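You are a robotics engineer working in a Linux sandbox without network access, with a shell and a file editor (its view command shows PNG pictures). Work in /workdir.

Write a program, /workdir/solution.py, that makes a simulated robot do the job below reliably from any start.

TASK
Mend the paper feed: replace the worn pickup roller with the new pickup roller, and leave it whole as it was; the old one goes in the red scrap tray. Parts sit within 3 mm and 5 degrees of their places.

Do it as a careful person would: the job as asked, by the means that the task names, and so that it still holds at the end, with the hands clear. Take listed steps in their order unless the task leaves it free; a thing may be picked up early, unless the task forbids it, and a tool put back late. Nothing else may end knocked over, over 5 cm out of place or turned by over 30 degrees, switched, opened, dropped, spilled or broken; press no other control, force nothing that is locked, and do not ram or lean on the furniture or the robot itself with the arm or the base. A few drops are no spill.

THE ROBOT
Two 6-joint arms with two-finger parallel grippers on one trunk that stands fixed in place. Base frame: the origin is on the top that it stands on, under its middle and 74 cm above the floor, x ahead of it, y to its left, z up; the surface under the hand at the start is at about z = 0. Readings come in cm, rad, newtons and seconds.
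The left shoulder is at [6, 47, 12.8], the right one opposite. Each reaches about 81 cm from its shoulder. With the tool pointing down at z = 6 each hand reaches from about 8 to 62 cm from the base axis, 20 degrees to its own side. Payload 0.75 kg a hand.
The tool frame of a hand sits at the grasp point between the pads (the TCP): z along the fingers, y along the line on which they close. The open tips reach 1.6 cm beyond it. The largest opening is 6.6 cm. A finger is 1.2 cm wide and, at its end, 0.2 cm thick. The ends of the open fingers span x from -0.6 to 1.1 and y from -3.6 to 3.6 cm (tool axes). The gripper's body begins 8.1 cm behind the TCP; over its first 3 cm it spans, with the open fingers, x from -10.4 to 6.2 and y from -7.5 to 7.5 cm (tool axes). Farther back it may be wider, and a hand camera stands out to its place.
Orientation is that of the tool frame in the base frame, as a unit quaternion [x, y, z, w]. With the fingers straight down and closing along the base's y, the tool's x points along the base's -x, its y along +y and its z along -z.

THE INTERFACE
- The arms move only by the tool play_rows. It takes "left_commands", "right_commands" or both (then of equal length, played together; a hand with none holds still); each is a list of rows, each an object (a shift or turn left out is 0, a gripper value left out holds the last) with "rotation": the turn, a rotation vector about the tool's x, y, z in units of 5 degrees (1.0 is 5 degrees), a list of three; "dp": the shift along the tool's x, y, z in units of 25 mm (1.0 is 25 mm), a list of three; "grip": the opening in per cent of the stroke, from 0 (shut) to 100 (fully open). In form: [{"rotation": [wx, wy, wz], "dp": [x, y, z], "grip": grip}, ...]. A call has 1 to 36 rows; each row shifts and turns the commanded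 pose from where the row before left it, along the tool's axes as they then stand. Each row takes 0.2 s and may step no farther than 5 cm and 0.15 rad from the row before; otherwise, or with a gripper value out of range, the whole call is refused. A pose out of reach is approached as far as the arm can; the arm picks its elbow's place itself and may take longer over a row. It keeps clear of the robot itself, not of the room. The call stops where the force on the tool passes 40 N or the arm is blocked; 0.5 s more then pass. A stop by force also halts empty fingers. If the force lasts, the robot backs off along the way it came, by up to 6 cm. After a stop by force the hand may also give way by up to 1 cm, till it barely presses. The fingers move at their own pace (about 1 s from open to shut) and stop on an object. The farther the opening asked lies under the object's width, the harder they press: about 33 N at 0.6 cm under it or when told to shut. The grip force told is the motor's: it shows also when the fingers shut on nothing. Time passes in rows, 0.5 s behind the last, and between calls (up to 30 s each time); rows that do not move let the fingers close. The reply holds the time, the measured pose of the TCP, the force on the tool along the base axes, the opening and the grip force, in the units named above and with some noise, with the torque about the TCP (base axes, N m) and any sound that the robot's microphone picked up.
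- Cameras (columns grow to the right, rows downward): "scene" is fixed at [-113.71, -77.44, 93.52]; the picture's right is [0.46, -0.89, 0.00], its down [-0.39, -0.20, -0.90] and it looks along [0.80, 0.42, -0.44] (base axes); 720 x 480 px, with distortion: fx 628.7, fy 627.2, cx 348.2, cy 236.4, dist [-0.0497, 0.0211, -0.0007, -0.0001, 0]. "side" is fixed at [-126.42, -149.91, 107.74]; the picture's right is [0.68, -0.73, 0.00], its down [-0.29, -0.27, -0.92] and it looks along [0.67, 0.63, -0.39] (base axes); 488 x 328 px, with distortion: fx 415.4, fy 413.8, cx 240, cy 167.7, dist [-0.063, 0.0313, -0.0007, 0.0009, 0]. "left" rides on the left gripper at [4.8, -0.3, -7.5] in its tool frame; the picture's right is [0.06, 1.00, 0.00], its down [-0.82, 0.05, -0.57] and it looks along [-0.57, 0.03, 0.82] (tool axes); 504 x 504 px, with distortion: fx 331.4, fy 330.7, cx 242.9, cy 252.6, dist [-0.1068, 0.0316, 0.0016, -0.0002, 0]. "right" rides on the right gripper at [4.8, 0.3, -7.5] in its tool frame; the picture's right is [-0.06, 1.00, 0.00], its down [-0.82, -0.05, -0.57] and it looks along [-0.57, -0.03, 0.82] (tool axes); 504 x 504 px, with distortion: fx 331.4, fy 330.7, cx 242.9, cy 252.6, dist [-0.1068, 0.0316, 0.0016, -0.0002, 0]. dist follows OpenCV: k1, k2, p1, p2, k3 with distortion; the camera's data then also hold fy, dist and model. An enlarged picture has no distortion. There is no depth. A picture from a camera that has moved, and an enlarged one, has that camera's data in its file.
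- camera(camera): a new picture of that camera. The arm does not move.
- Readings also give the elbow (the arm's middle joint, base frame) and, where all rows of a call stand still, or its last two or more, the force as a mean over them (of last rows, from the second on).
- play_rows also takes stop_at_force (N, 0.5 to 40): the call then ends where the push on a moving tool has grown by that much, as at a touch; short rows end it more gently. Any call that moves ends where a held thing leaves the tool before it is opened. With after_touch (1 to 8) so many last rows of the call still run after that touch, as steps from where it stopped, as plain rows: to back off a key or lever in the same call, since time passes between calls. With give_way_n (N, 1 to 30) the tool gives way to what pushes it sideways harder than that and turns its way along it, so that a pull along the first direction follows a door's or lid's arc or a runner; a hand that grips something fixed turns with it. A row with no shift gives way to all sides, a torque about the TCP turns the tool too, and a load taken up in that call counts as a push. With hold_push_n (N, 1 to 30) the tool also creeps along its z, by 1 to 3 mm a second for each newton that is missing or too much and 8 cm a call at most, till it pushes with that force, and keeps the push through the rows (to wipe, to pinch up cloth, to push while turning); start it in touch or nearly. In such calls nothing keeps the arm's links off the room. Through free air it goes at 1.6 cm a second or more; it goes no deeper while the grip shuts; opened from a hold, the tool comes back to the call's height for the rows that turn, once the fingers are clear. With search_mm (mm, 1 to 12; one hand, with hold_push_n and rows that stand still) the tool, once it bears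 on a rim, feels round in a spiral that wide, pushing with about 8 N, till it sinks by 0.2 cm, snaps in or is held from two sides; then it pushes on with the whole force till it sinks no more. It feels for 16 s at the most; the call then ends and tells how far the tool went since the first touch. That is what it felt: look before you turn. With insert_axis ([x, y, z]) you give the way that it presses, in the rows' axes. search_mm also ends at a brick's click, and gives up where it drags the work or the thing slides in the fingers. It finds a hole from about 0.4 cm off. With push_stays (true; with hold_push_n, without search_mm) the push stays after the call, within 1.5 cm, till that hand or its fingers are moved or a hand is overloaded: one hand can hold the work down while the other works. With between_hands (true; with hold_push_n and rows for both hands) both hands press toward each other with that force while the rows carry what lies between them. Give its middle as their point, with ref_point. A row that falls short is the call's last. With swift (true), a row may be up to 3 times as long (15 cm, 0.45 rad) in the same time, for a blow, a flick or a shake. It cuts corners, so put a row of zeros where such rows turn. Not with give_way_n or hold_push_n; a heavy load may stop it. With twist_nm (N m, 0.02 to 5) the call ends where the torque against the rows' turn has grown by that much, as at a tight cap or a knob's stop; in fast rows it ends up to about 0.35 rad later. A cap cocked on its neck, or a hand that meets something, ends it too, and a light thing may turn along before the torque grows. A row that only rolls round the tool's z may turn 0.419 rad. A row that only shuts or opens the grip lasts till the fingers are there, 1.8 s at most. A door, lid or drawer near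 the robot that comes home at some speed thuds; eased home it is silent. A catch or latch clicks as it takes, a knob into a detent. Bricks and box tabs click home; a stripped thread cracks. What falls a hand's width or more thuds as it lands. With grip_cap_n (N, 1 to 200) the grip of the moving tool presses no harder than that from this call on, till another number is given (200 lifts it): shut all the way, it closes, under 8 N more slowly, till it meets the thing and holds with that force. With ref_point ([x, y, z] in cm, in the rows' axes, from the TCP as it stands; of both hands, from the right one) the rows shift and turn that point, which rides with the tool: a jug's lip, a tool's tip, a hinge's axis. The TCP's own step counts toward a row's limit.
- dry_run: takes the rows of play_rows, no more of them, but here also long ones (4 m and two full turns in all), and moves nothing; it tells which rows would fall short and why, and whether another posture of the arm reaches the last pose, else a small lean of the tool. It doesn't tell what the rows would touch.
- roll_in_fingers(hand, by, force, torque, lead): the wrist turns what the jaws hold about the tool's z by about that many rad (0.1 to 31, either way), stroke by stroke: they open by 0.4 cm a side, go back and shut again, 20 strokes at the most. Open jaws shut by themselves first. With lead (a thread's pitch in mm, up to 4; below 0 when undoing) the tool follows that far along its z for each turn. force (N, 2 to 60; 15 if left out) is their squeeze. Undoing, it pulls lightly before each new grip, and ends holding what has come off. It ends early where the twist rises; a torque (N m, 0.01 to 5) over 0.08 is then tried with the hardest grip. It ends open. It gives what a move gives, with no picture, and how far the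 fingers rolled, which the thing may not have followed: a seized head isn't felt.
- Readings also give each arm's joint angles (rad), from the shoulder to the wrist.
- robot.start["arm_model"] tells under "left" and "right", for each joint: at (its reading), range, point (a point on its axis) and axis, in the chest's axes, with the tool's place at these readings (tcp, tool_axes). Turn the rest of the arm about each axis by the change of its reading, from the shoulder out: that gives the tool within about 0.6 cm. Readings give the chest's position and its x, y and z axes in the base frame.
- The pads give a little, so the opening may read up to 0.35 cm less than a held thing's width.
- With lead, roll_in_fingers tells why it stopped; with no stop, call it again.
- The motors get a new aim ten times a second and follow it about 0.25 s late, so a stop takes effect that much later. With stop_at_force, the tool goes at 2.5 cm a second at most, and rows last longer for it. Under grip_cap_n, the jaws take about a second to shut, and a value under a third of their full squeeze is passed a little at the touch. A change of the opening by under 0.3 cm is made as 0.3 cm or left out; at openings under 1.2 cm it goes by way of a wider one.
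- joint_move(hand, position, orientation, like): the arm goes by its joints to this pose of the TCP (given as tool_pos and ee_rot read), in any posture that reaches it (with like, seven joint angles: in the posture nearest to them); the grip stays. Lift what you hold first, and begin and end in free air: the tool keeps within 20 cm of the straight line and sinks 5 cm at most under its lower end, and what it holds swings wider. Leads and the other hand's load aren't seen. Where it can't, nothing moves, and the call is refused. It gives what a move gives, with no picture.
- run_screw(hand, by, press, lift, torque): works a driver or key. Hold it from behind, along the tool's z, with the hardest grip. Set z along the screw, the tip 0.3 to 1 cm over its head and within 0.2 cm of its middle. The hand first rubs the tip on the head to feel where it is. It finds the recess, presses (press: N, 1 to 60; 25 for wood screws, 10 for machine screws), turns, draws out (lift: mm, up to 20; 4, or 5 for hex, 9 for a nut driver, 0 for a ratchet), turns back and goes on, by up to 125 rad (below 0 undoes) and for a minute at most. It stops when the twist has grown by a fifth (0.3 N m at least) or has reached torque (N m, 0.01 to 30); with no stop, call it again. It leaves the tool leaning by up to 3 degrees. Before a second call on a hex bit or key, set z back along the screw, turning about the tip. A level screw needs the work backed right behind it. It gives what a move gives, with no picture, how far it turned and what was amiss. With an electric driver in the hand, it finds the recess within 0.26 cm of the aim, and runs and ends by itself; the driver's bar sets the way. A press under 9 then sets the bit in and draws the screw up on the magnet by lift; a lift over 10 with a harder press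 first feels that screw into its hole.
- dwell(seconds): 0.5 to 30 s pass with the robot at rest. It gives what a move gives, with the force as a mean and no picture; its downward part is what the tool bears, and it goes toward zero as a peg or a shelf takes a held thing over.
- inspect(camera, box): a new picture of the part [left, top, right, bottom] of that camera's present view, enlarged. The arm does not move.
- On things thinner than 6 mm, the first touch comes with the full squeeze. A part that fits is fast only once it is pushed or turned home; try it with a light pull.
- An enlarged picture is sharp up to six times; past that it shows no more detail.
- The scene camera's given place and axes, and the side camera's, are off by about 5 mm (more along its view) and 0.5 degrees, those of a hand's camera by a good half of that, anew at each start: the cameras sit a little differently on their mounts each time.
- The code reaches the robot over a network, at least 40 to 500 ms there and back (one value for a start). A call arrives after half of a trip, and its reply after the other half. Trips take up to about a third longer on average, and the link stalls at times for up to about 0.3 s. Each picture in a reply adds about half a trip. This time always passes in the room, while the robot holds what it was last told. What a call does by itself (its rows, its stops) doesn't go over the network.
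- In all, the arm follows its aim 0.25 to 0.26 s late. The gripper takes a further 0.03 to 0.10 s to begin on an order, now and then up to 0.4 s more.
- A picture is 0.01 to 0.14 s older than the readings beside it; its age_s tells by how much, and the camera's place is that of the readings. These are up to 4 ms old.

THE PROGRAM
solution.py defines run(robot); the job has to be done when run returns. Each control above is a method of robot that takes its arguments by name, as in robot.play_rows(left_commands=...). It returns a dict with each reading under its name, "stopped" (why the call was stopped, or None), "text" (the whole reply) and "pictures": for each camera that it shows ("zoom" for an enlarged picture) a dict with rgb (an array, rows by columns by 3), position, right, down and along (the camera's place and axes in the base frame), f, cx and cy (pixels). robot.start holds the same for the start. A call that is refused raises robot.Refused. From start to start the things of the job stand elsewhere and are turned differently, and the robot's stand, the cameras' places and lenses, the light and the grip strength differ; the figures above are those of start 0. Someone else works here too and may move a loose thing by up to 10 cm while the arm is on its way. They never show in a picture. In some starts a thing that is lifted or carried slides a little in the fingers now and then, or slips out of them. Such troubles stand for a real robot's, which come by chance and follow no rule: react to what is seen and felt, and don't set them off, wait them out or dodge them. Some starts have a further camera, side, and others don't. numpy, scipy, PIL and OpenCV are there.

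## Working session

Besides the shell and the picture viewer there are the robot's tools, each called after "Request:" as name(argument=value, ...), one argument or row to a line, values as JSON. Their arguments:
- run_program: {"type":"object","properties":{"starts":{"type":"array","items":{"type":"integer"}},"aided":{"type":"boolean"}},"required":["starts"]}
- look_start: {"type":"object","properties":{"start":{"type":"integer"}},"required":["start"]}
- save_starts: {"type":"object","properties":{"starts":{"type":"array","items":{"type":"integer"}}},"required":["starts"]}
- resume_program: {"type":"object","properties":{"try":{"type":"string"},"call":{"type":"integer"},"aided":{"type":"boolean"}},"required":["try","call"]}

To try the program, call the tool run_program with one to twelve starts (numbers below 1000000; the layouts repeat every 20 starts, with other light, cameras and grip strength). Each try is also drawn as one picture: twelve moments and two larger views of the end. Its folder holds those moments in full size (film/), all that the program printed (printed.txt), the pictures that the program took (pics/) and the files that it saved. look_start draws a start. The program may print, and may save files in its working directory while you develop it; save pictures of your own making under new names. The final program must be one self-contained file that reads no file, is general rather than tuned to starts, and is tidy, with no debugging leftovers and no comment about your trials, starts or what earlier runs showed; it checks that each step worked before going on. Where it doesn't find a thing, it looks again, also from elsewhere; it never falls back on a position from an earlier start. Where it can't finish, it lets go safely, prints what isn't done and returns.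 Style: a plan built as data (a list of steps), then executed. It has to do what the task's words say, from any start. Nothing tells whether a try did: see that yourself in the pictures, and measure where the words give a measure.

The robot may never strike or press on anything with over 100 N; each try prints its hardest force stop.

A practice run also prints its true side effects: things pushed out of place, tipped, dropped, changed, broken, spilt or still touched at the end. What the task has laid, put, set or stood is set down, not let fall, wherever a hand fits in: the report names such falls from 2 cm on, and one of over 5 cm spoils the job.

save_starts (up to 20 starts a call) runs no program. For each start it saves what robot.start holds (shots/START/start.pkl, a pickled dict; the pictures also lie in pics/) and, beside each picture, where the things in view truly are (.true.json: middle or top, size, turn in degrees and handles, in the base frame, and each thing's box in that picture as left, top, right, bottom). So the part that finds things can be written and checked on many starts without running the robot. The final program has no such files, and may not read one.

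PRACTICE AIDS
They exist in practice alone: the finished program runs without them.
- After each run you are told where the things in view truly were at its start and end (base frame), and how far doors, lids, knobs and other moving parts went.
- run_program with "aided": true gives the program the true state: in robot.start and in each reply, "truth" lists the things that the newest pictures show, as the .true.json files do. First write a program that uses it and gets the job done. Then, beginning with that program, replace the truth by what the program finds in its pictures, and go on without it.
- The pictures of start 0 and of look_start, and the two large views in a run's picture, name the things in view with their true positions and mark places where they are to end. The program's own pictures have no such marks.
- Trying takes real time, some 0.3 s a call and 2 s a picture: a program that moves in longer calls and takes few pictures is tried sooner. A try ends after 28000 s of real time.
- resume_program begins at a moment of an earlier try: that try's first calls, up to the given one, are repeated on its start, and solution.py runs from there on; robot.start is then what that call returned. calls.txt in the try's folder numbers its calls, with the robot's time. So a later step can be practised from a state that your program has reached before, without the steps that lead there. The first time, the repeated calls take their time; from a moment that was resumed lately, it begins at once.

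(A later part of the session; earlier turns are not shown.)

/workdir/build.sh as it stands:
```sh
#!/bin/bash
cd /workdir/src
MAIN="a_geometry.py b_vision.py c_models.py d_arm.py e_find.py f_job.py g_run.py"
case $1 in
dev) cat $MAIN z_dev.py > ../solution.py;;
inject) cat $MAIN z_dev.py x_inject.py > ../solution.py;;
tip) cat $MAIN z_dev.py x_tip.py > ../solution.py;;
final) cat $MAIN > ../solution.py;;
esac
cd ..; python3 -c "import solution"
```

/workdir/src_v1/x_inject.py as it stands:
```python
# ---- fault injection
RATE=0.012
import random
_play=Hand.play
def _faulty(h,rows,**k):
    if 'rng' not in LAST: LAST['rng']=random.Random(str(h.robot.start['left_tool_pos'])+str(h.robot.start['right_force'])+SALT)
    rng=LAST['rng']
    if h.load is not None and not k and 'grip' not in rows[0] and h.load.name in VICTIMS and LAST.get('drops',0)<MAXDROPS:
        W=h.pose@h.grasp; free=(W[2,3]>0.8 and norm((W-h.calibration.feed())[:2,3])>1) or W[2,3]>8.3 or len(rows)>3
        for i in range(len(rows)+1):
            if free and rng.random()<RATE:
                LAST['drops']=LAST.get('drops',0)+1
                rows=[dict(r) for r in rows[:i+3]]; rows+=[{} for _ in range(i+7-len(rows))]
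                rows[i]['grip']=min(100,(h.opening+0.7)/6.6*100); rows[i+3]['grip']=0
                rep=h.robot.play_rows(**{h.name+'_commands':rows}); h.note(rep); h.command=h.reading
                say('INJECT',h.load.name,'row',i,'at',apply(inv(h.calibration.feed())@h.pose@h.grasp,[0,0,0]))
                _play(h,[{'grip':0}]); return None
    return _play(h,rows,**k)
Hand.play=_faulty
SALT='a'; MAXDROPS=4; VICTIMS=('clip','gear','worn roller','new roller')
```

Request:
run_program(
  starts=[5001,5002,5003,5005,5012,5013,5014,5015,5016,5017,5018,5019],
  aided=true,
)

```text
start 5001: the program ran to its end; ended at 439 s after 313 calls; force stops 0; side effects: none; picture: runs/024_start5001/film.png
truly, at the start (base frame, cm): brake roller middle [34.0, 2.4, 4.4], turned -90.0 degrees; new pickup roller middle [25.2, -2.1, 1.7], turned 131.0 degrees; feed gear middle [34.0, 5.6, 6.9], turned -90.0 degrees; green shaft clip middle [34.0, 2.4, 6.9], turned -90.0 degrees; orange shaft clip middle [34.0, 5.6, 8.5], turned -90.0 degrees; worn pickup roller middle [34.0, 5.6, 4.4], turned -90.0 degrees; red scrap tray top [30.3, 27.2, 0.4], turned -63.0 degrees; scrap tray middle [30.3, 27.2, 1.2], turned -63.0 degrees; leaflet middle [58.4, 13.3, 13.3], turned -78.0 degrees
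truly, at the end (base frame, cm): brake roller middle [34.0, 2.4, 4.4], turned -90.0 degrees; new pickup roller middle [34.0, 5.6, 4.4], turned 131.0 degrees; feed gear middle [34.0, 5.6, 6.9], turned -90.0 degrees; green shaft clip middle [34.0, 2.4, 6.9], turned -90.0 degrees; orange shaft clip middle [34.0, 5.6, 8.5], turned -90.0 degrees; worn pickup roller middle [30.2, 27.1, 2.1], turned -90.0 degrees; red scrap tray top [30.3, 27.3, 0.4], turned -63.0 degrees; scrap tray middle [30.3, 27.3, 1.2], turned -63.0 degrees; leaflet middle [58.4, 13.3, 13.3], turned -78.0 degrees
#313 The paper feed is mended. 
#313 cpu 23.468739735

start 5002: the program ran to its end; ended at 449 s after 337 calls; force stops 0; side effects: none; picture: runs/024_start5002/film.png
truly, at the start (base frame, cm): brake roller middle [29.0, -12.6, 4.4], turned -90.0 degrees; new pickup roller middle [31.7, -24.4, 1.7], turned -90.0 degrees; feed gear middle [29.0, -9.4, 6.9], turned -90.0 degrees; green shaft clip middle [29.0, -12.6, 6.9], turned -90.0 degrees; orange shaft clip middle [29.0, -9.4, 8.5], turned -90.0 degrees; worn pickup roller middle [29.0, -9.4, 4.4], turned -90.0 degrees; red scrap tray top [26.8, 7.7, 0.4], turned -64.0 degrees; box of gel pens middle [63.0, 46.0, 1.3], turned -82.0 degrees; leaflet middle [57.2, -12.7, 13.3], turned -76.0 degrees; ream of copy paper middle [60.8, -62.3, 7.5], turned 2.0 degrees; ream of copy paper middle [61.0, -62.0, 2.5], turned -2.0 degrees
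truly, at the end (base frame, cm): brake roller middle [29.0, -12.6, 4.4], turned -90.0 degrees; new pickup roller middle [29.0, -9.4, 4.4], turned -90.0 degrees; feed gear middle [29.0, -9.4, 6.9], turned -89.0 degrees; green shaft clip middle [29.0, -12.6, 6.9], turned -90.0 degrees; orange shaft clip middle [29.0, -9.4, 8.5], turned -92.0 degrees; worn pickup roller middle [26.7, 8.1, 2.1], turned -132.0 degrees; red scrap tray top [26.9, 7.7, 0.4], turned -64.0 degrees; scrap tray middle [26.9, 7.7, 1.2], turned -64.0 degrees; leaflet middle [57.2, -12.7, 13.3], turned -76.0 degrees
#337 The paper feed is mended. 
#337 cpu 25.870169358000002

start 5003: the program ran to its end; ended at 460 s after 389 calls; force stops 0; side effects: none; picture: runs/024_start5003/film.png
truly, at the start (base frame, cm): brake roller middle [24.0, -7.6, 4.4], turned -90.0 degrees; new pickup roller middle [24.2, 7.2, 1.7], turned 108.0 degrees; feed gear middle [24.0, -4.4, 6.9], turned -90.0 degrees; green shaft clip middle [24.0, -7.6, 6.9], turned -90.0 degrees; orange shaft clip middle [24.0, -4.4, 8.5], turned -90.0 degrees; worn pickup roller middle [24.0, -4.4, 4.4], turned -90.0 degrees; red scrap tray top [12.9, 17.5, 0.4], turned -123.0 degrees; leaflet middle [43.3, 1.7, 13.3], turned -89.0 degrees; scrap tray middle [12.9, 17.5, 1.2], turned -123.0 degrees
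truly, at the end (base frame, cm): brake roller middle [24.0, -7.6, 4.4], turned -90.0 degrees; new pickup roller middle [24.0, -4.4, 4.4], turned -72.0 degrees; feed gear middle [24.0, -4.4, 6.9], turned -103.0 degrees; green shaft clip middle [24.0, -7.6, 6.9], turned -90.0 degrees; orange shaft clip middle [24.0, -4.4, 8.5], turned -90.0 degrees; worn pickup roller middle [13.0, 17.5, 2.1], turned -90.0 degrees; red scrap tray top [12.9, 17.5, 0.4], turned -123.0 degrees; scrap tray middle [12.9, 17.5, 1.2], turned -123.0 degrees; leaflet middle [43.3, 1.7, 13.3], turned -89.0 degrees; ream of copy paper middle [55.8, -57.3, 7.5], turned 2.0 degrees
#389 The paper feed is mended. 
#389 cpu 30.041786157

start 5005: the program ran to its end; ended at 453 s after 338 calls; force stops 0; side effects: none; picture: runs/024_start5005/film.png
truly, at the start (base frame, cm): brake roller middle [29.0, -12.6, 4.4], turned -90.0 degrees; new pickup roller middle [29.4, -24.3, 1.7], turned 106.0 degrees; feed gear middle [29.0, -9.4, 6.9], turned -90.0 degrees; green shaft clip middle [29.0, -12.6, 6.9], turned -90.0 degrees; orange shaft clip middle [29.0, -9.4, 8.5], turned -90.0 degrees; worn pickup roller middle [29.0, -9.4, 4.4], turned -90.0 degrees; red scrap tray top [27.9, 7.9, 0.4], turned -78.0 degrees; scrap tray middle [27.9, 7.9, 1.2], turned -78.0 degrees; leaflet middle [55.6, -12.9, 13.3], turned -76.0 degrees
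truly, at the end (base frame, cm): brake roller middle [29.0, -12.6, 4.4], turned -90.0 degrees; new pickup roller middle [29.0, -9.4, 4.4], turned 106.0 degrees; feed gear middle [29.0, -9.4, 6.9], turned -91.0 degrees; green shaft clip middle [29.0, -12.6, 6.9], turned -90.0 degrees; orange shaft clip middle [29.0, -9.4, 8.5], turned -91.0 degrees; worn pickup roller middle [27.7, 8.4, 2.1], turned -91.0 degrees; red scrap tray top [27.9, 8.1, 0.4], turned -78.0 degrees; scrap tray middle [27.9, 8.1, 1.2], turned -78.0 degrees; leaflet middle [55.6, -12.9, 13.3], turned -76.0 degrees
#338 The paper feed is mended. 
#338 cpu 26.185281425

start 5012: the program ran to its end; ended at 406 s after 287 calls; force stops 0; side effects: none; picture: runs/024_start5012/film.png
truly, at the start (base frame, cm): brake roller middle [19.0, -17.6, 4.4], turned -90.0 degrees; new pickup roller middle [27.0, -8.6, 1.7], turned -77.0 degrees; feed gear middle [19.0, -14.4, 6.9], turned -90.0 degrees; green shaft clip middle [19.0, -17.5, 6.9], turned -90.0 degrees; orange shaft clip middle [19.0, -14.4, 8.5], turned -90.0 degrees; worn pickup roller middle [19.0, -14.4, 4.4], turned -90.0 degrees; red scrap tray top [17.6, 3.3, 0.4], turned -68.0 degrees; box of gel pens middle [53.0, 41.0, 1.3], turned -82.0 degrees; box of label rolls middle [55.0, 80.0, 3.1], turned -97.0 degrees; leaflet middle [43.8, -9.6, 13.3], turned -85.0 degrees
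truly, at the end (base frame, cm): brake roller middle [19.0, -17.6, 4.4], turned -90.0 degrees; new pickup roller middle [19.0, -14.4, 4.4], turned -75.0 degrees; feed gear middle [19.0, -14.4, 6.9], turned -91.0 degrees; green shaft clip middle [19.0, -17.5, 6.9], turned -90.0 degrees; orange shaft clip middle [19.0, -14.4, 8.5], turned -91.0 degrees; worn pickup roller middle [17.8, 3.2, 2.1], turned -92.0 degrees; red scrap tray top [17.6, 3.3, 0.4], turned -68.0 degrees; leaflet middle [43.8, -9.6, 13.3], turned -85.0 degrees; box of gel pens middle [53.0, 41.0, 1.3], turned -82.0 degrees; scrap tray middle [17.6, 3.3, 1.2], turned -68.0 degrees; ream of copy paper middle [50.8, -67.3, 7.5], turned 2.0 degrees
#287 The paper feed is mended. 
#287 cpu 21.573826508

start 5013: the program ran to its end; ended at 351 s after 279 calls; force stops 0; side effects: none; picture: runs/024_start5013/film.png
truly, at the start (base frame, cm): brake roller middle [19.0, -17.6, 4.4], turned -90.0 degrees; new pickup roller middle [28.6, -22.9, 1.7], turned 37.0 degrees; feed gear middle [19.0, -14.4, 6.9], turned -90.0 degrees; green shaft clip middle [19.0, -17.6, 6.9], turned -90.0 degrees; orange shaft clip middle [19.0, -14.4, 8.5], turned -90.0 degrees; worn pickup roller middle [19.0, -14.4, 4.4], turned -90.0 degrees; red scrap tray top [13.8, 7.6, 0.4], turned -66.0 degrees; box of gel pens middle [53.0, 41.0, 1.3], turned -82.0 degrees; leaflet middle [44.1, -16.1, 13.3], turned -89.0 degrees; ream of copy paper middle [50.8, -67.3, 7.5], turned 2.0 degrees; ream of copy paper middle [51.0, -67.0, 2.5], turned -2.0 degrees; box of label rolls middle [55.0, 80.0, 3.1], turned -97.0 degrees
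truly, at the end (base frame, cm): brake roller middle [19.0, -17.6, 4.4], turned -90.0 degrees; new pickup roller middle [19.0, -14.4, 4.4], turned 52.0 degrees; feed gear middle [19.0, -14.4, 6.9], turned -90.0 degrees; green shaft clip middle [19.0, -17.6, 6.9], turned -90.0 degrees; orange shaft clip middle [19.0, -14.4, 8.5], turned -91.0 degrees; worn pickup roller middle [13.6, 7.6, 2.1], turned -91.0 degrees; red scrap tray top [13.8, 7.6, 0.4], turned -66.0 degrees; leaflet middle [44.1, -16.1, 13.3], turned -89.0 degrees; box of gel pens middle [53.0, 41.0, 1.3], turned -82.0 degrees; scrap tray middle [13.8, 7.6, 1.2], turned -66.0 degrees; ream of copy paper middle [50.8, -67.3, 7.5], turned 2.0 degrees
#279 The paper feed is mended. 
#279 cpu 21.821995293999997

start 5014: the program ran to its end; ended at 320 s after 297 calls; force stops 0; side effects: none; picture: runs/024_start5014/film.png
truly, at the start (base frame, cm): brake roller middle [29.0, -2.6, 4.4], turned -90.0 degrees; new pickup roller middle [15.5, -14.4, 1.7], turned 112.0 degrees; feed gear middle [29.0, 0.6, 6.9], turned -90.0 degrees; green shaft clip middle [29.0, -2.6, 6.9], turned -90.0 degrees; orange shaft clip middle [29.0, 0.6, 8.5], turned -90.0 degrees; worn pickup roller middle [29.0, 0.6, 4.4], turned -90.0 degrees; red scrap tray top [15.2, 0.2, 0.4], turned 113.0 degrees; leaflet middle [57.7, 14.0, 13.3], turned -102.0 degrees; scrap tray middle [15.2, 0.2, 1.2], turned 113.0 degrees
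truly, at the end (base frame, cm): brake roller middle [29.0, -2.6, 4.4], turned -90.0 degrees; new pickup roller middle [29.0, 0.6, 4.4], turned 112.0 degrees; feed gear middle [29.0, 0.6, 6.9], turned -88.0 degrees; green shaft clip middle [29.0, -2.6, 6.9], turned -90.0 degrees; orange shaft clip middle [29.0, 0.6, 8.5], turned -87.0 degrees; worn pickup roller middle [15.0, 0.9, 2.1], turned -89.0 degrees; red scrap tray top [15.2, 0.2, 0.4], turned 113.0 degrees; leaflet middle [57.7, 14.0, 13.3], turned -102.0 degrees; scrap tray middle [15.2, 0.2, 1.2], turned 113.0 degrees; ream of copy paper middle [60.8, -52.3, 7.5], turned 2.0 degrees
#297 The paper feed is mended. 
#297 cpu 23.08325305

start 5015: the program ran to its end; ended at 385 s after 353 calls; force stops 0; side effects: none; picture: runs/024_start5015/film.png
truly, at the start (base frame, cm): brake roller middle [34.0, -7.6, 4.4], turned -90.0 degrees; new pickup roller middle [26.3, -18.3, 1.7], turned -35.0 degrees; feed gear middle [34.0, -4.4, 6.9], turned -90.0 degrees; green shaft clip middle [34.0, -7.6, 6.9], turned -90.0 degrees; orange shaft clip middle [34.0, -4.4, 8.5], turned -90.0 degrees; worn pickup roller middle [34.0, -4.4, 4.4], turned -90.0 degrees; red scrap tray top [28.9, 16.6, 0.4], turned -72.0 degrees; scrap tray middle [28.9, 16.6, 1.2], turned -72.0 degrees; leaflet middle [56.9, 5.5, 13.3], turned -79.0 degrees
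truly, at the end (base frame, cm): brake roller middle [34.0, -7.6, 4.4], turned -90.0 degrees; new pickup roller middle [34.0, -4.4, 4.4], turned -35.0 degrees; feed gear middle [34.0, -4.4, 6.9], turned -90.0 degrees; green shaft clip middle [34.0, -7.6, 6.9], turned -90.0 degrees; orange shaft clip middle [34.0, -4.4, 8.5], turned -90.0 degrees; worn pickup roller middle [29.1, 16.6, 2.1], turned -90.0 degrees; red scrap tray top [28.9, 16.6, 0.4], turned -72.0 degrees; scrap tray middle [28.9, 16.6, 1.2], turned -72.0 degrees
#353 The paper feed is mended. 
#353 cpu 27.490971917

start 5016: the program ran to its end; ended at 372 s after 340 calls; force stops 0; side effects: none; picture: runs/024_start5016/film.png
truly, at the start (base frame, cm): brake roller middle [29.0, -7.6, 4.4], turned -90.0 degrees; new pickup roller middle [24.7, -22.4, 1.7], turned -139.0 degrees; feed gear middle [29.0, -4.4, 6.9], turned -90.0 degrees; green shaft clip middle [29.0, -7.6, 6.9], turned -90.0 degrees; orange shaft clip middle [29.0, -4.4, 8.5], turned -90.0 degrees; worn pickup roller middle [29.0, -4.4, 4.4], turned -90.0 degrees; red scrap tray top [23.8, 17.4, 0.4], turned -89.0 degrees; leaflet middle [55.1, 2.8, 13.3], turned -92.0 degrees; scrap tray middle [23.8, 17.4, 1.2], turned -89.0 degrees
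truly, at the end (base frame, cm): brake roller middle [29.0, -7.6, 4.4], turned -90.0 degrees; new pickup roller middle [29.0, -4.4, 4.4], turned -139.0 degrees; feed gear middle [29.0, -4.4, 6.9], turned -91.0 degrees; green shaft clip middle [29.0, -7.6, 6.9], turned -90.0 degrees; orange shaft clip middle [29.0, -4.4, 8.5], turned -91.0 degrees; worn pickup roller middle [23.8, 17.1, 2.1], turned -90.0 degrees; red scrap tray top [23.8, 17.4, 0.4], turned -89.0 degrees; scrap tray middle [23.8, 17.4, 1.2], turned -89.0 degrees
#340 The paper feed is mended. 
#340 cpu 27.175122842

start 5017: the program ran to its end; ended at 431 s after 346 calls; force stops 0; side effects: none; picture: runs/024_start5017/film.png
truly, at the start (base frame, cm): brake roller middle [29.0, -12.6, 4.4], turned -90.0 degrees; new pickup roller middle [17.4, -18.8, 1.7], turned -111.0 degrees; feed gear middle [29.0, -9.4, 6.9], turned -90.0 degrees; green shaft clip middle [29.0, -12.6, 6.9], turned -90.0 degrees; orange shaft clip middle [29.0, -9.4, 8.5], turned -90.0 degrees; worn pickup roller middle [29.0, -9.4, 4.4], turned -90.0 degrees; red scrap tray top [34.5, 10.9, 0.4], turned -79.0 degrees; scrap tray middle [34.5, 10.9, 1.2], turned -79.0 degrees; leaflet middle [54.1, -15.9, 13.3], turned -94.0 degrees
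truly, at the end (base frame, cm): brake roller middle [29.0, -12.6, 4.4], turned -90.0 degrees; new pickup roller middle [29.0, -9.4, 4.4], turned -110.0 degrees; feed gear middle [29.0, -9.4, 6.9], turned -90.0 degrees; green shaft clip middle [29.0, -12.6, 6.9], turned -90.0 degrees; orange shaft clip middle [29.0, -9.4, 8.5], turned -112.0 degrees; worn pickup roller middle [34.4, 11.2, 2.1], turned -121.0 degrees; red scrap tray top [34.5, 10.9, 0.4], turned -79.0 degrees; scrap tray middle [34.5, 10.9, 1.2], turned -79.0 degrees; leaflet middle [54.1, -15.9, 13.3], turned -94.0 degrees
#346 The paper feed is mended. 
#346 cpu 25.909655598999997

start 5018: the program ran to its end; ended at 362 s after 302 calls; force stops 0; side effects: none; picture: runs/024_start5018/film.png
truly, at the start (base frame, cm): brake roller middle [34.0, -2.6, 4.4], turned -90.0 degrees; new pickup roller middle [27.8, 5.8, 1.7], turned 88.0 degrees; feed gear middle [34.0, 0.6, 6.9], turned -90.0 degrees; green shaft clip middle [34.0, -2.6, 6.9], turned -90.0 degrees; orange shaft clip middle [34.0, 0.6, 8.5], turned -90.0 degrees; worn pickup roller middle [34.0, 0.6, 4.4], turned -90.0 degrees; red scrap tray top [33.4, 18.3, 0.4], turned -100.0 degrees; scrap tray middle [33.4, 18.3, 1.2], turned -100.0 degrees; leaflet middle [53.1, -11.9, 13.3], turned -95.0 degrees
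truly, at the end (base frame, cm): brake roller middle [34.0, -2.6, 4.4], turned -90.0 degrees; new pickup roller middle [34.0, 0.6, 4.4], turned 11.0 degrees; feed gear middle [34.0, 0.6, 6.9], turned -90.0 degrees; green shaft clip middle [34.0, -2.6, 6.9], turned -90.0 degrees; orange shaft clip middle [34.0, 0.6, 8.5], turned -87.0 degrees; worn pickup roller middle [33.5, 18.7, 2.1], turned -88.0 degrees; red scrap tray top [33.4, 18.2, 0.4], turned -100.0 degrees; scrap tray middle [33.4, 18.2, 1.2], turned -100.0 degrees; leaflet middle [53.1, -11.9, 13.3], turned -95.0 degrees
#302 The paper feed is mended. 
#302 cpu 23.990077497

start 5019: the program ran to its end; ended at 375 s after 357 calls; force stops 0; side effects: none; picture: runs/024_start5019/film.png
truly, at the start (base frame, cm): brake roller middle [34.0, 2.4, 4.4], turned -90.0 degrees; new pickup roller middle [30.7, -16.2, 1.7], turned 49.0 degrees; feed gear middle [34.0, 5.6, 6.9], turned -90.0 degrees; green shaft clip middle [34.0, 2.4, 6.9], turned -90.0 degrees; orange shaft clip middle [34.0, 5.6, 8.5], turned -90.0 degrees; worn pickup roller middle [34.0, 5.6, 4.4], turned -90.0 degrees; red scrap tray top [34.9, 29.9, 0.4], turned -123.0 degrees; scrap tray middle [34.9, 29.9, 1.2], turned -123.0 degrees; leaflet middle [61.3, 6.9, 13.3], turned -108.0 degrees
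truly, at the end (base frame, cm): brake roller middle [34.0, 2.4, 4.4], turned -90.0 degrees; new pickup roller middle [34.0, 5.6, 4.4], turned 50.0 degrees; feed gear middle [34.0, 5.6, 6.9], turned -85.0 degrees; green shaft clip middle [34.0, 2.4, 6.9], turned -90.0 degrees; orange shaft clip middle [34.0, 5.6, 8.5], turned -93.0 degrees; worn pickup roller middle [35.0, 30.1, 2.1], turned -82.0 degrees; red scrap tray top [34.8, 30.0, 0.4], turned -123.0 degrees; scrap tray middle [34.8, 30.0, 1.2], turned -123.0 degrees
#357 The paper feed is mended. 
#357 cpu 27.185266932
```

```bash
cd /workdir && ./build.sh final && cp -r src src_v2 && cp solution.py solution_v2.py && grep -nE "open\(|truth|pickle|trace|time\.|dwell|start [0-9]|print" solution.py; sed -n '/^# -* the plan/,$p' solution.py
```

```text
925:        footprint = np.clip(0.5 + inside / 1.5, 0, 1).astype(np.float32)
926:        share = cv2.filter2D(evidence, -1, footprint, borderType=cv2.BORDER_CONSTANT)
1204:            print(f'{mishap}; going on without it')
1601:            print(f'{title}: {trouble}')
1603:            print(f'{title}: {failure}; giving up')
1613:            print('Not done: ' + '; '.join(title for title, *_ in PLAN[number:]) + '.')
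1615:    print('The paper feed is mended.')
# ---------------------------------------------------------------- the plan

PLAN = [
    ('find the paper feed', Job.find_feed),
    ('find the leaflet, to keep clear of it', Job.find_leaflet),
    ('find the new roller', Job.find_part, 'new roller'),
    ('find the scrap tray', Job.find_tray),
    ('take the clip off', Job.bring, 'clip', 'table'),
    ('take the gear off', Job.bring, 'gear', 'table'),
    ('put the worn roller in the scrap tray', Job.bring, 'worn roller', 'tray'),
    ('fit the new roller', Job.bring, 'new roller', 'shaft'),
    ('put the gear back', Job.bring, 'gear', 'shaft'),
    ('put the clip back and press it home', Job.bring, 'clip', 'shaft'),
    ('take the hands away', Job.withdraw),
]
ATTEMPTS = 5


def carry_out(job, title, action, *arguments):
    """Do one step, with a fresh look after each mishap. True if it is done."""
    for attempt in range(ATTEMPTS):
        try:
            if attempt:
                job.recover()
            action(job, *arguments)
            return True
        except (Mishap, job.robot.Refused) as trouble:
            print(f'{title}: {trouble}')
        except Exception as failure:
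            print(f'{title}: {failure}; giving up')
            break
    return False


def run(robot):
    job = Job(robot)
    for number, step in enumerate(PLAN):
        if not carry_out(job, *step):
            carry_out(job, 'let go safely', Job.withdraw)
            print('Not done: ' + '; '.join(title for title, *_ in PLAN[number:]) + '.')
            return
    print('The paper feed is mended.')
```

Request:
run_program(
  starts=[61000,62341,63562,64783,65904,66125,67246,68367,69488,70509,71630,72751],
)

```text
start 61000: the program ran to its end; ended at 402 s after 358 calls; force stops 0; side effects: none; picture: runs/025_start61000/film.png
truly, at the start (base frame, cm): brake roller middle [29.0, -12.6, 4.4], turned -90.0 degrees; new pickup roller middle [13.6, -7.1, 1.7], turned 142.0 degrees; feed gear middle [29.0, -9.4, 6.9], turned -90.0 degrees; green shaft clip middle [29.0, -12.5, 6.9], turned -90.0 degrees; orange shaft clip middle [29.0, -9.4, 8.5], turned -90.0 degrees; worn pickup roller middle [29.0, -9.4, 4.4], turned -90.0 degrees; red scrap tray top [28.7, 12.8, 0.4], turned -77.0 degrees; scrap tray middle [28.7, 12.8, 1.2], turned -77.0 degrees; leaflet middle [55.6, -18.9, 13.3], turned -98.0 degrees
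truly, at the end (base frame, cm): brake roller middle [29.0, -12.6, 4.4], turned -90.0 degrees; new pickup roller middle [29.0, -9.4, 4.4], turned 143.0 degrees; feed gear middle [29.0, -9.4, 6.9], turned -90.0 degrees; green shaft clip middle [29.0, -12.5, 6.9], turned -90.0 degrees; orange shaft clip middle [29.0, -9.4, 8.5], turned -91.0 degrees; worn pickup roller middle [28.7, 13.1, 2.1], turned 169.0 degrees; red scrap tray top [28.6, 13.0, 0.4], turned -77.0 degrees; scrap tray middle [28.6, 13.0, 1.2], turned -77.0 degrees; leaflet middle [55.6, -18.9, 13.3], turned -98.0 degrees
The paper feed is mended.

start 62341: the program ran to its end; ended at 328 s after 343 calls; force stops 0; side effects: none; picture: runs/025_start62341/film.png
truly, at the start (base frame, cm): brake roller middle [34.0, 2.4, 4.4], turned -90.0 degrees; new pickup roller middle [25.2, -2.1, 1.7], turned 131.0 degrees; feed gear middle [34.0, 5.6, 6.9], turned -90.0 degrees; green shaft clip middle [34.0, 2.4, 6.9], turned -90.0 degrees; orange shaft clip middle [34.0, 5.6, 8.5], turned -90.0 degrees; worn pickup roller middle [34.0, 5.6, 4.4], turned -90.0 degrees; red scrap tray top [30.3, 27.2, 0.4], turned -63.0 degrees; scrap tray middle [30.3, 27.2, 1.2], turned -63.0 degrees; leaflet middle [58.4, 13.3, 13.3], turned -78.0 degrees
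truly, at the end (base frame, cm): brake roller middle [34.0, 2.4, 4.4], turned -90.0 degrees; new pickup roller middle [34.0, 5.6, 4.4], turned 131.0 degrees; feed gear middle [34.0, 5.6, 6.9], turned -89.0 degrees; green shaft clip middle [34.0, 2.4, 6.9], turned -90.0 degrees; orange shaft clip middle [34.0, 5.6, 8.5], turned -91.0 degrees; worn pickup roller middle [30.3, 27.4, 2.1], turned -88.0 degrees; red scrap tray top [30.3, 27.2, 0.4], turned -63.0 degrees; scrap tray middle [30.3, 27.2, 1.2], turned -63.0 degrees; leaflet middle [58.4, 13.3, 13.3], turned -78.0 degrees
The paper feed is mended.

start 63562: the program ran to its end; ended at 399 s after 339 calls; force stops 0; side effects: none; picture: runs/025_start63562/film.png
truly, at the start (base frame, cm): brake roller middle [29.0, -12.6, 4.4], turned -90.0 degrees; new pickup roller middle [31.7, -24.4, 1.7], turned -90.0 degrees; feed gear middle [29.0, -9.4, 6.9], turned -90.0 degrees; green shaft clip middle [29.0, -12.6, 6.9], turned -90.0 degrees; orange shaft clip middle [29.0, -9.4, 8.5], turned -90.0 degrees; worn pickup roller middle [29.0, -9.4, 4.4], turned -90.0 degrees; red scrap tray top [26.8, 7.7, 0.4], turned -64.0 degrees; leaflet middle [57.2, -12.7, 13.3], turned -76.0 degrees; box of gel pens middle [63.0, 46.0, 1.3], turned -82.0 degrees
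truly, at the end (base frame, cm): brake roller middle [29.0, -12.6, 4.4], turned -90.0 degrees; new pickup roller middle [29.0, -9.4, 4.4], turned -90.0 degrees; feed gear middle [29.0, -9.4, 6.9], turned -90.0 degrees; green shaft clip middle [29.0, -12.6, 6.9], turned -90.0 degrees; orange shaft clip middle [29.0, -9.4, 8.5], turned -90.0 degrees; worn pickup roller middle [26.9, 7.8, 2.1], turned -123.0 degrees; red scrap tray top [26.9, 7.7, 0.4], turned -64.0 degrees; scrap tray middle [26.9, 7.7, 1.2], turned -64.0 degrees; leaflet middle [57.2, -12.7, 13.3], turned -76.0 degrees
The paper feed is mended.

start 64783: the program ran to its end; ended at 481 s after 386 calls; force stops 0; side effects: none; picture: runs/025_start64783/film.png
truly, at the start (base frame, cm): brake roller middle [24.0, -7.6, 4.4], turned -90.0 degrees; new pickup roller middle [24.2, 7.2, 1.7], turned 108.0 degrees; feed gear middle [24.0, -4.4, 6.9], turned -90.0 degrees; green shaft clip middle [24.0, -7.6, 6.9], turned -90.0 degrees; orange shaft clip middle [24.0, -4.4, 8.5], turned -90.0 degrees; worn pickup roller middle [24.0, -4.4, 4.4], turned -90.0 degrees; red scrap tray top [12.9, 17.5, 0.4], turned -123.0 degrees; leaflet middle [43.3, 1.7, 13.3], turned -89.0 degrees; scrap tray middle [12.9, 17.5, 1.2], turned -123.0 degrees
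truly, at the end (base frame, cm): brake roller middle [24.0, -7.6, 4.4], turned -90.0 degrees; new pickup roller middle [24.0, -4.4, 4.4], turned -72.0 degrees; feed gear middle [24.0, -4.4, 6.9], turned -104.0 degrees; green shaft clip middle [24.0, -7.6, 6.9], turned -90.0 degrees; orange shaft clip middle [24.0, -4.4, 8.5], turned -90.0 degrees; worn pickup roller middle [13.1, 17.6, 2.1], turned -93.0 degrees; red scrap tray top [12.9, 17.7, 0.4], turned -123.0 degrees; scrap tray middle [12.9, 17.7, 1.2], turned -123.0 degrees; leaflet middle [43.3, 1.7, 13.3], turned -89.0 degrees; ream of copy paper middle [55.8, -57.3, 7.5], turned 2.0 degrees
The paper feed is mended.

start 65904: the program ran to its end; ended at 336 s after 348 calls; force stops 0; side effects: none; picture: runs/025_start65904/film.png
truly, at the start (base frame, cm): brake roller middle [34.0, -7.6, 4.4], turned -90.0 degrees; new pickup roller middle [38.9, -20.3, 1.7], turned -172.0 degrees; feed gear middle [34.0, -4.4, 6.9], turned -90.0 degrees; green shaft clip middle [34.0, -7.6, 6.9], turned -90.0 degrees; orange shaft clip middle [34.0, -4.4, 8.5], turned -90.0 degrees; worn pickup roller middle [34.0, -4.4, 4.4], turned -90.0 degrees; red scrap tray top [29.7, 14.9, 0.4], turned -63.0 degrees; scrap tray middle [29.7, 14.9, 1.2], turned -63.0 degrees; leaflet middle [60.7, 6.5, 13.3], turned -77.0 degrees
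truly, at the end (base frame, cm): brake roller middle [34.0, -7.6, 4.4], turned -90.0 degrees; new pickup roller middle [34.0, -4.4, 4.4], turned -171.0 degrees; feed gear middle [34.0, -4.4, 6.9], turned -89.0 degrees; green shaft clip middle [34.0, -7.6, 6.9], turned -90.0 degrees; orange shaft clip middle [34.0, -4.4, 8.5], turned -90.0 degrees; worn pickup roller middle [29.5, 14.9, 2.1], turned -90.0 degrees; red scrap tray top [29.7, 14.9, 0.4], turned -63.0 degrees; scrap tray middle [29.7, 14.9, 1.2], turned -63.0 degrees
The paper feed is mended.

start 66125: the program ran to its end; ended at 433 s after 343 calls; force stops 0; side effects: none; picture: runs/025_start66125/film.png
truly, at the start (base frame, cm): brake roller middle [29.0, -12.6, 4.4], turned -90.0 degrees; new pickup roller middle [29.4, -24.3, 1.7], turned 106.0 degrees; feed gear middle [29.0, -9.4, 6.9], turned -90.0 degrees; green shaft clip middle [29.0, -12.6, 6.9], turned -90.0 degrees; orange shaft clip middle [29.0, -9.4, 8.5], turned -90.0 degrees; worn pickup roller middle [29.0, -9.4, 4.4], turned -90.0 degrees; red scrap tray top [27.9, 7.9, 0.4], turned -78.0 degrees; scrap tray middle [27.9, 7.9, 1.2], turned -78.0 degrees; leaflet middle [55.6, -12.9, 13.3], turned -76.0 degrees
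truly, at the end (base frame, cm): brake roller middle [29.0, -12.6, 4.4], turned -90.0 degrees; new pickup roller middle [29.0, -9.4, 4.4], turned 106.0 degrees; feed gear middle [29.0, -9.4, 6.9], turned -91.0 degrees; green shaft clip middle [29.0, -12.6, 6.9], turned -90.0 degrees; orange shaft clip middle [29.0, -9.4, 8.5], turned -91.0 degrees; worn pickup roller middle [28.1, 8.1, 2.1], turned -92.0 degrees; red scrap tray top [27.8, 8.1, 0.4], turned -78.0 degrees; scrap tray middle [27.8, 8.1, 1.2], turned -78.0 degrees; leaflet middle [55.6, -12.9, 13.3], turned -76.0 degrees
The paper feed is mended.

start 67246: the program ran to its end; ended at 351 s after 350 calls; force stops 0; side effects: none; picture: runs/025_start67246/film.png
truly, at the start (base frame, cm): brake roller middle [29.0, -7.6, 4.4], turned -90.0 degrees; new pickup roller middle [17.7, -9.2, 1.7], turned 48.0 degrees; feed gear middle [29.0, -4.4, 6.9], turned -90.0 degrees; green shaft clip middle [29.0, -7.6, 6.9], turned -90.0 degrees; orange shaft clip middle [29.0, -4.4, 8.5], turned -90.0 degrees; worn pickup roller middle [29.0, -4.4, 4.4], turned -90.0 degrees; red scrap tray top [26.6, 19.8, 0.4], turned -98.0 degrees; scrap tray middle [26.6, 19.8, 1.2], turned -98.0 degrees; leaflet middle [53.8, -10.1, 13.3], turned -101.0 degrees
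truly, at the end (base frame, cm): brake roller middle [29.0, -7.6, 4.4], turned -90.0 degrees; new pickup roller middle [29.0, -4.4, 4.4], turned 49.0 degrees; feed gear middle [29.0, -4.4, 6.9], turned -90.0 degrees; green shaft clip middle [29.0, -7.6, 6.9], turned -90.0 degrees; orange shaft clip middle [29.0, -4.4, 8.5], turned -90.0 degrees; worn pickup roller middle [26.9, 20.5, 2.1], turned 90.0 degrees; red scrap tray top [26.6, 19.9, 0.4], turned -98.0 degrees; scrap tray middle [26.6, 19.9, 1.2], turned -98.0 degrees; leaflet middle [53.8, -10.1, 13.3], turned -101.0 degrees
The paper feed is mended.

start 68367: the program ran to its end; ended at 379 s after 344 calls; force stops 0; side effects: none; picture: runs/025_start68367/film.png
truly, at the start (base frame, cm): brake roller middle [29.0, -7.6, 4.4], turned -90.0 degrees; new pickup roller middle [27.3, -27.5, 1.7], turned -159.0 degrees; feed gear middle [29.0, -4.4, 6.9], turned -90.0 degrees; green shaft clip middle [29.0, -7.6, 6.9], turned -90.0 degrees; orange shaft clip middle [29.0, -4.4, 8.5], turned -90.0 degrees; worn pickup roller middle [29.0, -4.4, 4.4], turned -90.0 degrees; red scrap tray top [33.7, 14.2, 0.4], turned -70.0 degrees; scrap tray middle [33.7, 14.2, 1.2], turned -70.0 degrees; leaflet middle [56.9, -15.7, 13.3], turned -91.0 degrees
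truly, at the end (base frame, cm): brake roller middle [29.0, -7.6, 4.4], turned -90.0 degrees; new pickup roller middle [29.0, -4.4, 4.4], turned -173.0 degrees; feed gear middle [29.0, -4.4, 6.9], turned -91.0 degrees; green shaft clip middle [29.0, -7.6, 6.9], turned -90.0 degrees; orange shaft clip middle [29.0, -4.4, 8.5], turned -91.0 degrees; worn pickup roller middle [33.6, 14.7, 2.1], turned -90.0 degrees; red scrap tray top [33.7, 14.2, 0.4], turned -70.0 degrees; scrap tray middle [33.7, 14.2, 1.2], turned -70.0 degrees; leaflet middle [56.9, -15.7, 13.3], turned -91.0 degrees
The paper feed is mended.

start 69488: the program ran to its end; ended at 332 s after 344 calls; force stops 0; side effects: none; picture: runs/025_start69488/film.png
truly, at the start (base frame, cm): brake roller middle [34.0, -12.6, 4.4], turned -90.0 degrees; new pickup roller middle [30.6, -25.7, 1.7], turned -30.0 degrees; feed gear middle [34.0, -9.4, 6.9], turned -90.0 degrees; green shaft clip middle [34.0, -12.6, 6.9], turned -90.0 degrees; orange shaft clip middle [34.0, -9.4, 8.5], turned -90.0 degrees; worn pickup roller middle [34.0, -9.4, 4.4], turned -90.0 degrees; red scrap tray top [34.5, 18.1, 0.4], turned -90.0 degrees; scrap tray middle [34.5, 18.1, 1.2], turned -90.0 degrees; leaflet middle [62.7, -0.4, 13.3], turned -95.0 degrees
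truly, at the end (base frame, cm): brake roller middle [34.0, -12.6, 4.4], turned -90.0 degrees; new pickup roller middle [34.0, -9.4, 4.4], turned -30.0 degrees; feed gear middle [34.0, -9.4, 6.9], turned -100.0 degrees; green shaft clip middle [34.0, -12.6, 6.9], turned -90.0 degrees; orange shaft clip middle [34.0, -9.4, 8.5], turned -74.0 degrees; worn pickup roller middle [34.5, 18.3, 2.1], turned -89.0 degrees; red scrap tray top [34.5, 18.1, 0.4], turned -90.0 degrees; scrap tray middle [34.5, 18.1, 1.2], turned -90.0 degrees
The paper feed is mended.

start 70509: the program ran to its end; ended at 396 s after 352 calls; force stops 0; side effects: none; picture: runs/025_start70509/film.png
truly, at the start (base frame, cm): brake roller middle [29.0, -17.6, 4.4], turned -90.0 degrees; new pickup roller middle [35.7, -28.7, 1.7], turned -13.0 degrees; feed gear middle [29.0, -14.4, 6.9], turned -90.0 degrees; green shaft clip middle [29.0, -17.6, 6.9], turned -90.0 degrees; orange shaft clip middle [29.0, -14.4, 8.5], turned -90.0 degrees; worn pickup roller middle [29.0, -14.4, 4.4], turned -90.0 degrees; red scrap tray top [27.6, 13.6, 0.4], turned -124.0 degrees; scrap tray middle [27.6, 13.6, 1.2], turned -124.0 degrees; leaflet middle [60.8, -12.9, 13.3], turned -88.0 degrees
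truly, at the end (base frame, cm): brake roller middle [29.0, -17.6, 4.4], turned -90.0 degrees; new pickup roller middle [29.0, -14.4, 4.4], turned -12.0 degrees; feed gear middle [29.0, -14.4, 6.9], turned -89.0 degrees; green shaft clip middle [29.0, -17.6, 6.9], turned -90.0 degrees; orange shaft clip middle [29.0, -14.4, 8.5], turned -90.0 degrees; worn pickup roller middle [27.6, 13.8, 2.1], turned -122.0 degrees; red scrap tray top [27.6, 13.6, 0.4], turned -124.0 degrees; scrap tray middle [27.6, 13.6, 1.2], turned -124.0 degrees; leaflet middle [60.8, -12.9, 13.3], turned -88.0 degrees
The paper feed is mended.

start 71630: the program ran to its end; ended at 355 s after 330 calls; force stops 0; side effects: none; picture: runs/025_start71630/film.png
truly, at the start (base frame, cm): brake roller middle [24.0, -2.6, 4.4], turned -90.0 degrees; new pickup roller middle [30.9, -2.2, 1.7], turned 136.0 degrees; feed gear middle [24.0, 0.6, 6.9], turned -90.0 degrees; green shaft clip middle [24.0, -2.6, 6.9], turned -90.0 degrees; orange shaft clip middle [24.0, 0.6, 8.5], turned -90.0 degrees; worn pickup roller middle [24.0, 0.6, 4.4], turned -90.0 degrees; red scrap tray top [13.4, 21.8, 0.4], turned -105.0 degrees; leaflet middle [46.9, 9.5, 13.3], turned -97.0 degrees; scrap tray middle [13.4, 21.8, 1.2], turned -105.0 degrees
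truly, at the end (base frame, cm): brake roller middle [24.0, -2.6, 4.4], turned -90.0 degrees; new pickup roller middle [24.0, 0.6, 4.4], turned 136.0 degrees; feed gear middle [24.0, 0.6, 6.9], turned -89.0 degrees; green shaft clip middle [24.0, -2.6, 6.9], turned -90.0 degrees; orange shaft clip middle [24.0, 0.6, 8.5], turned -89.0 degrees; worn pickup roller middle [13.5, 22.1, 2.1], turned -88.0 degrees; red scrap tray top [13.4, 21.8, 0.4], turned -105.0 degrees; scrap tray middle [13.4, 21.8, 1.2], turned -105.0 degrees; leaflet middle [46.9, 9.5, 13.3], turned -97.0 degrees; ream of copy paper middle [55.8, -52.3, 7.5], turned 2.0 degrees; ream of copy paper middle [56.0, -52.0, 2.5], turned -2.0 degrees
put the clip back and press it home: the clip is not where it was
The paper feed is mended.

start 72751: the program ran to its end; ended at 361 s after 284 calls; force stops 0; side effects: none; picture: runs/025_start72751/film.png
truly, at the start (base frame, cm): brake roller middle [19.0, -17.6, 4.4], turned -90.0 degrees; new pickup roller middle [12.2, -31.8, 1.7], turned -113.0 degrees; feed gear middle [19.0, -14.4, 6.9], turned -90.0 degrees; green shaft clip middle [19.0, -17.6, 6.9], turned -90.0 degrees; orange shaft clip middle [19.0, -14.4, 8.5], turned -90.0 degrees; worn pickup roller middle [19.0, -14.4, 4.4], turned -90.0 degrees; red scrap tray top [18.8, 5.8, 0.4], turned -77.0 degrees; box of gel pens middle [53.0, 41.0, 1.3], turned -82.0 degrees; leaflet middle [47.8, -6.5, 13.3], turned -80.0 degrees; box of label rolls middle [55.0, 80.0, 3.1], turned -97.0 degrees; ream of copy paper middle [50.8, -67.3, 7.5], turned 2.0 degrees
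truly, at the end (base frame, cm): brake roller middle [19.0, -17.6, 4.4], turned -90.0 degrees; new pickup roller middle [19.0, -14.4, 4.4], turned -98.0 degrees; feed gear middle [19.0, -14.4, 6.9], turned -91.0 degrees; green shaft clip middle [19.0, -17.6, 6.9], turned -90.0 degrees; orange shaft clip middle [19.0, -14.4, 8.5], turned -64.0 degrees; worn pickup roller middle [18.8, 6.0, 2.1], turned -90.0 degrees; red scrap tray top [18.8, 5.9, 0.4], turned -77.0 degrees; box of gel pens middle [53.0, 41.0, 1.3], turned -82.0 degrees; scrap tray middle [18.8, 5.9, 1.2], turned -77.0 degrees; leaflet middle [47.8, -6.5, 13.3], turned -80.0 degrees; ream of copy paper middle [50.8, -67.3, 7.5], turned 2.0 degrees
The paper feed is mended.
```

```bash
cd /workdir && ls && md5sum solution.py solution_v2.py && wc -l solution.py && ls runs | tail -15
```

```text
ba.py
build.sh
core.py
ex1.py
ex2.py
ex3.py
ex4.py
ex5.py
fit0.pkl
fit1.pkl
fit2.pkl
fit3.pkl
lab.py
lib0.py
model0.py
mont.py
moves.py
pics
runs
shots
sim.py
slides.py
solution.py
solution_v2.py
src
src_v1
src_v2
start0
sub.py
t1.py
t10.py
t11.py
t12.py
t13.py
t14.py
t15.py
t16.py
t17.py
t18.py
t19.py
t2.py
t20.py
t21.py
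t22.py
t23.py
t24.py
t25.py
t26.py
t3.py
t4.py
t5.py
t6.py
t7.py
t8.py
t9.py
v
vis.py
f2e7601701c31133114456c4aa08d8c7  solution.py
f2e7601701c31133114456c4aa08d8c7  solution_v2.py
1615 solution.py
024_start5017
024_start5018
024_start5019
025_start61000
025_start62341
025_start63562
025_start64783
025_start65904
025_start66125
025_start67246
025_start68367
025_start69488
025_start70509
025_start71630
025_start72751
```

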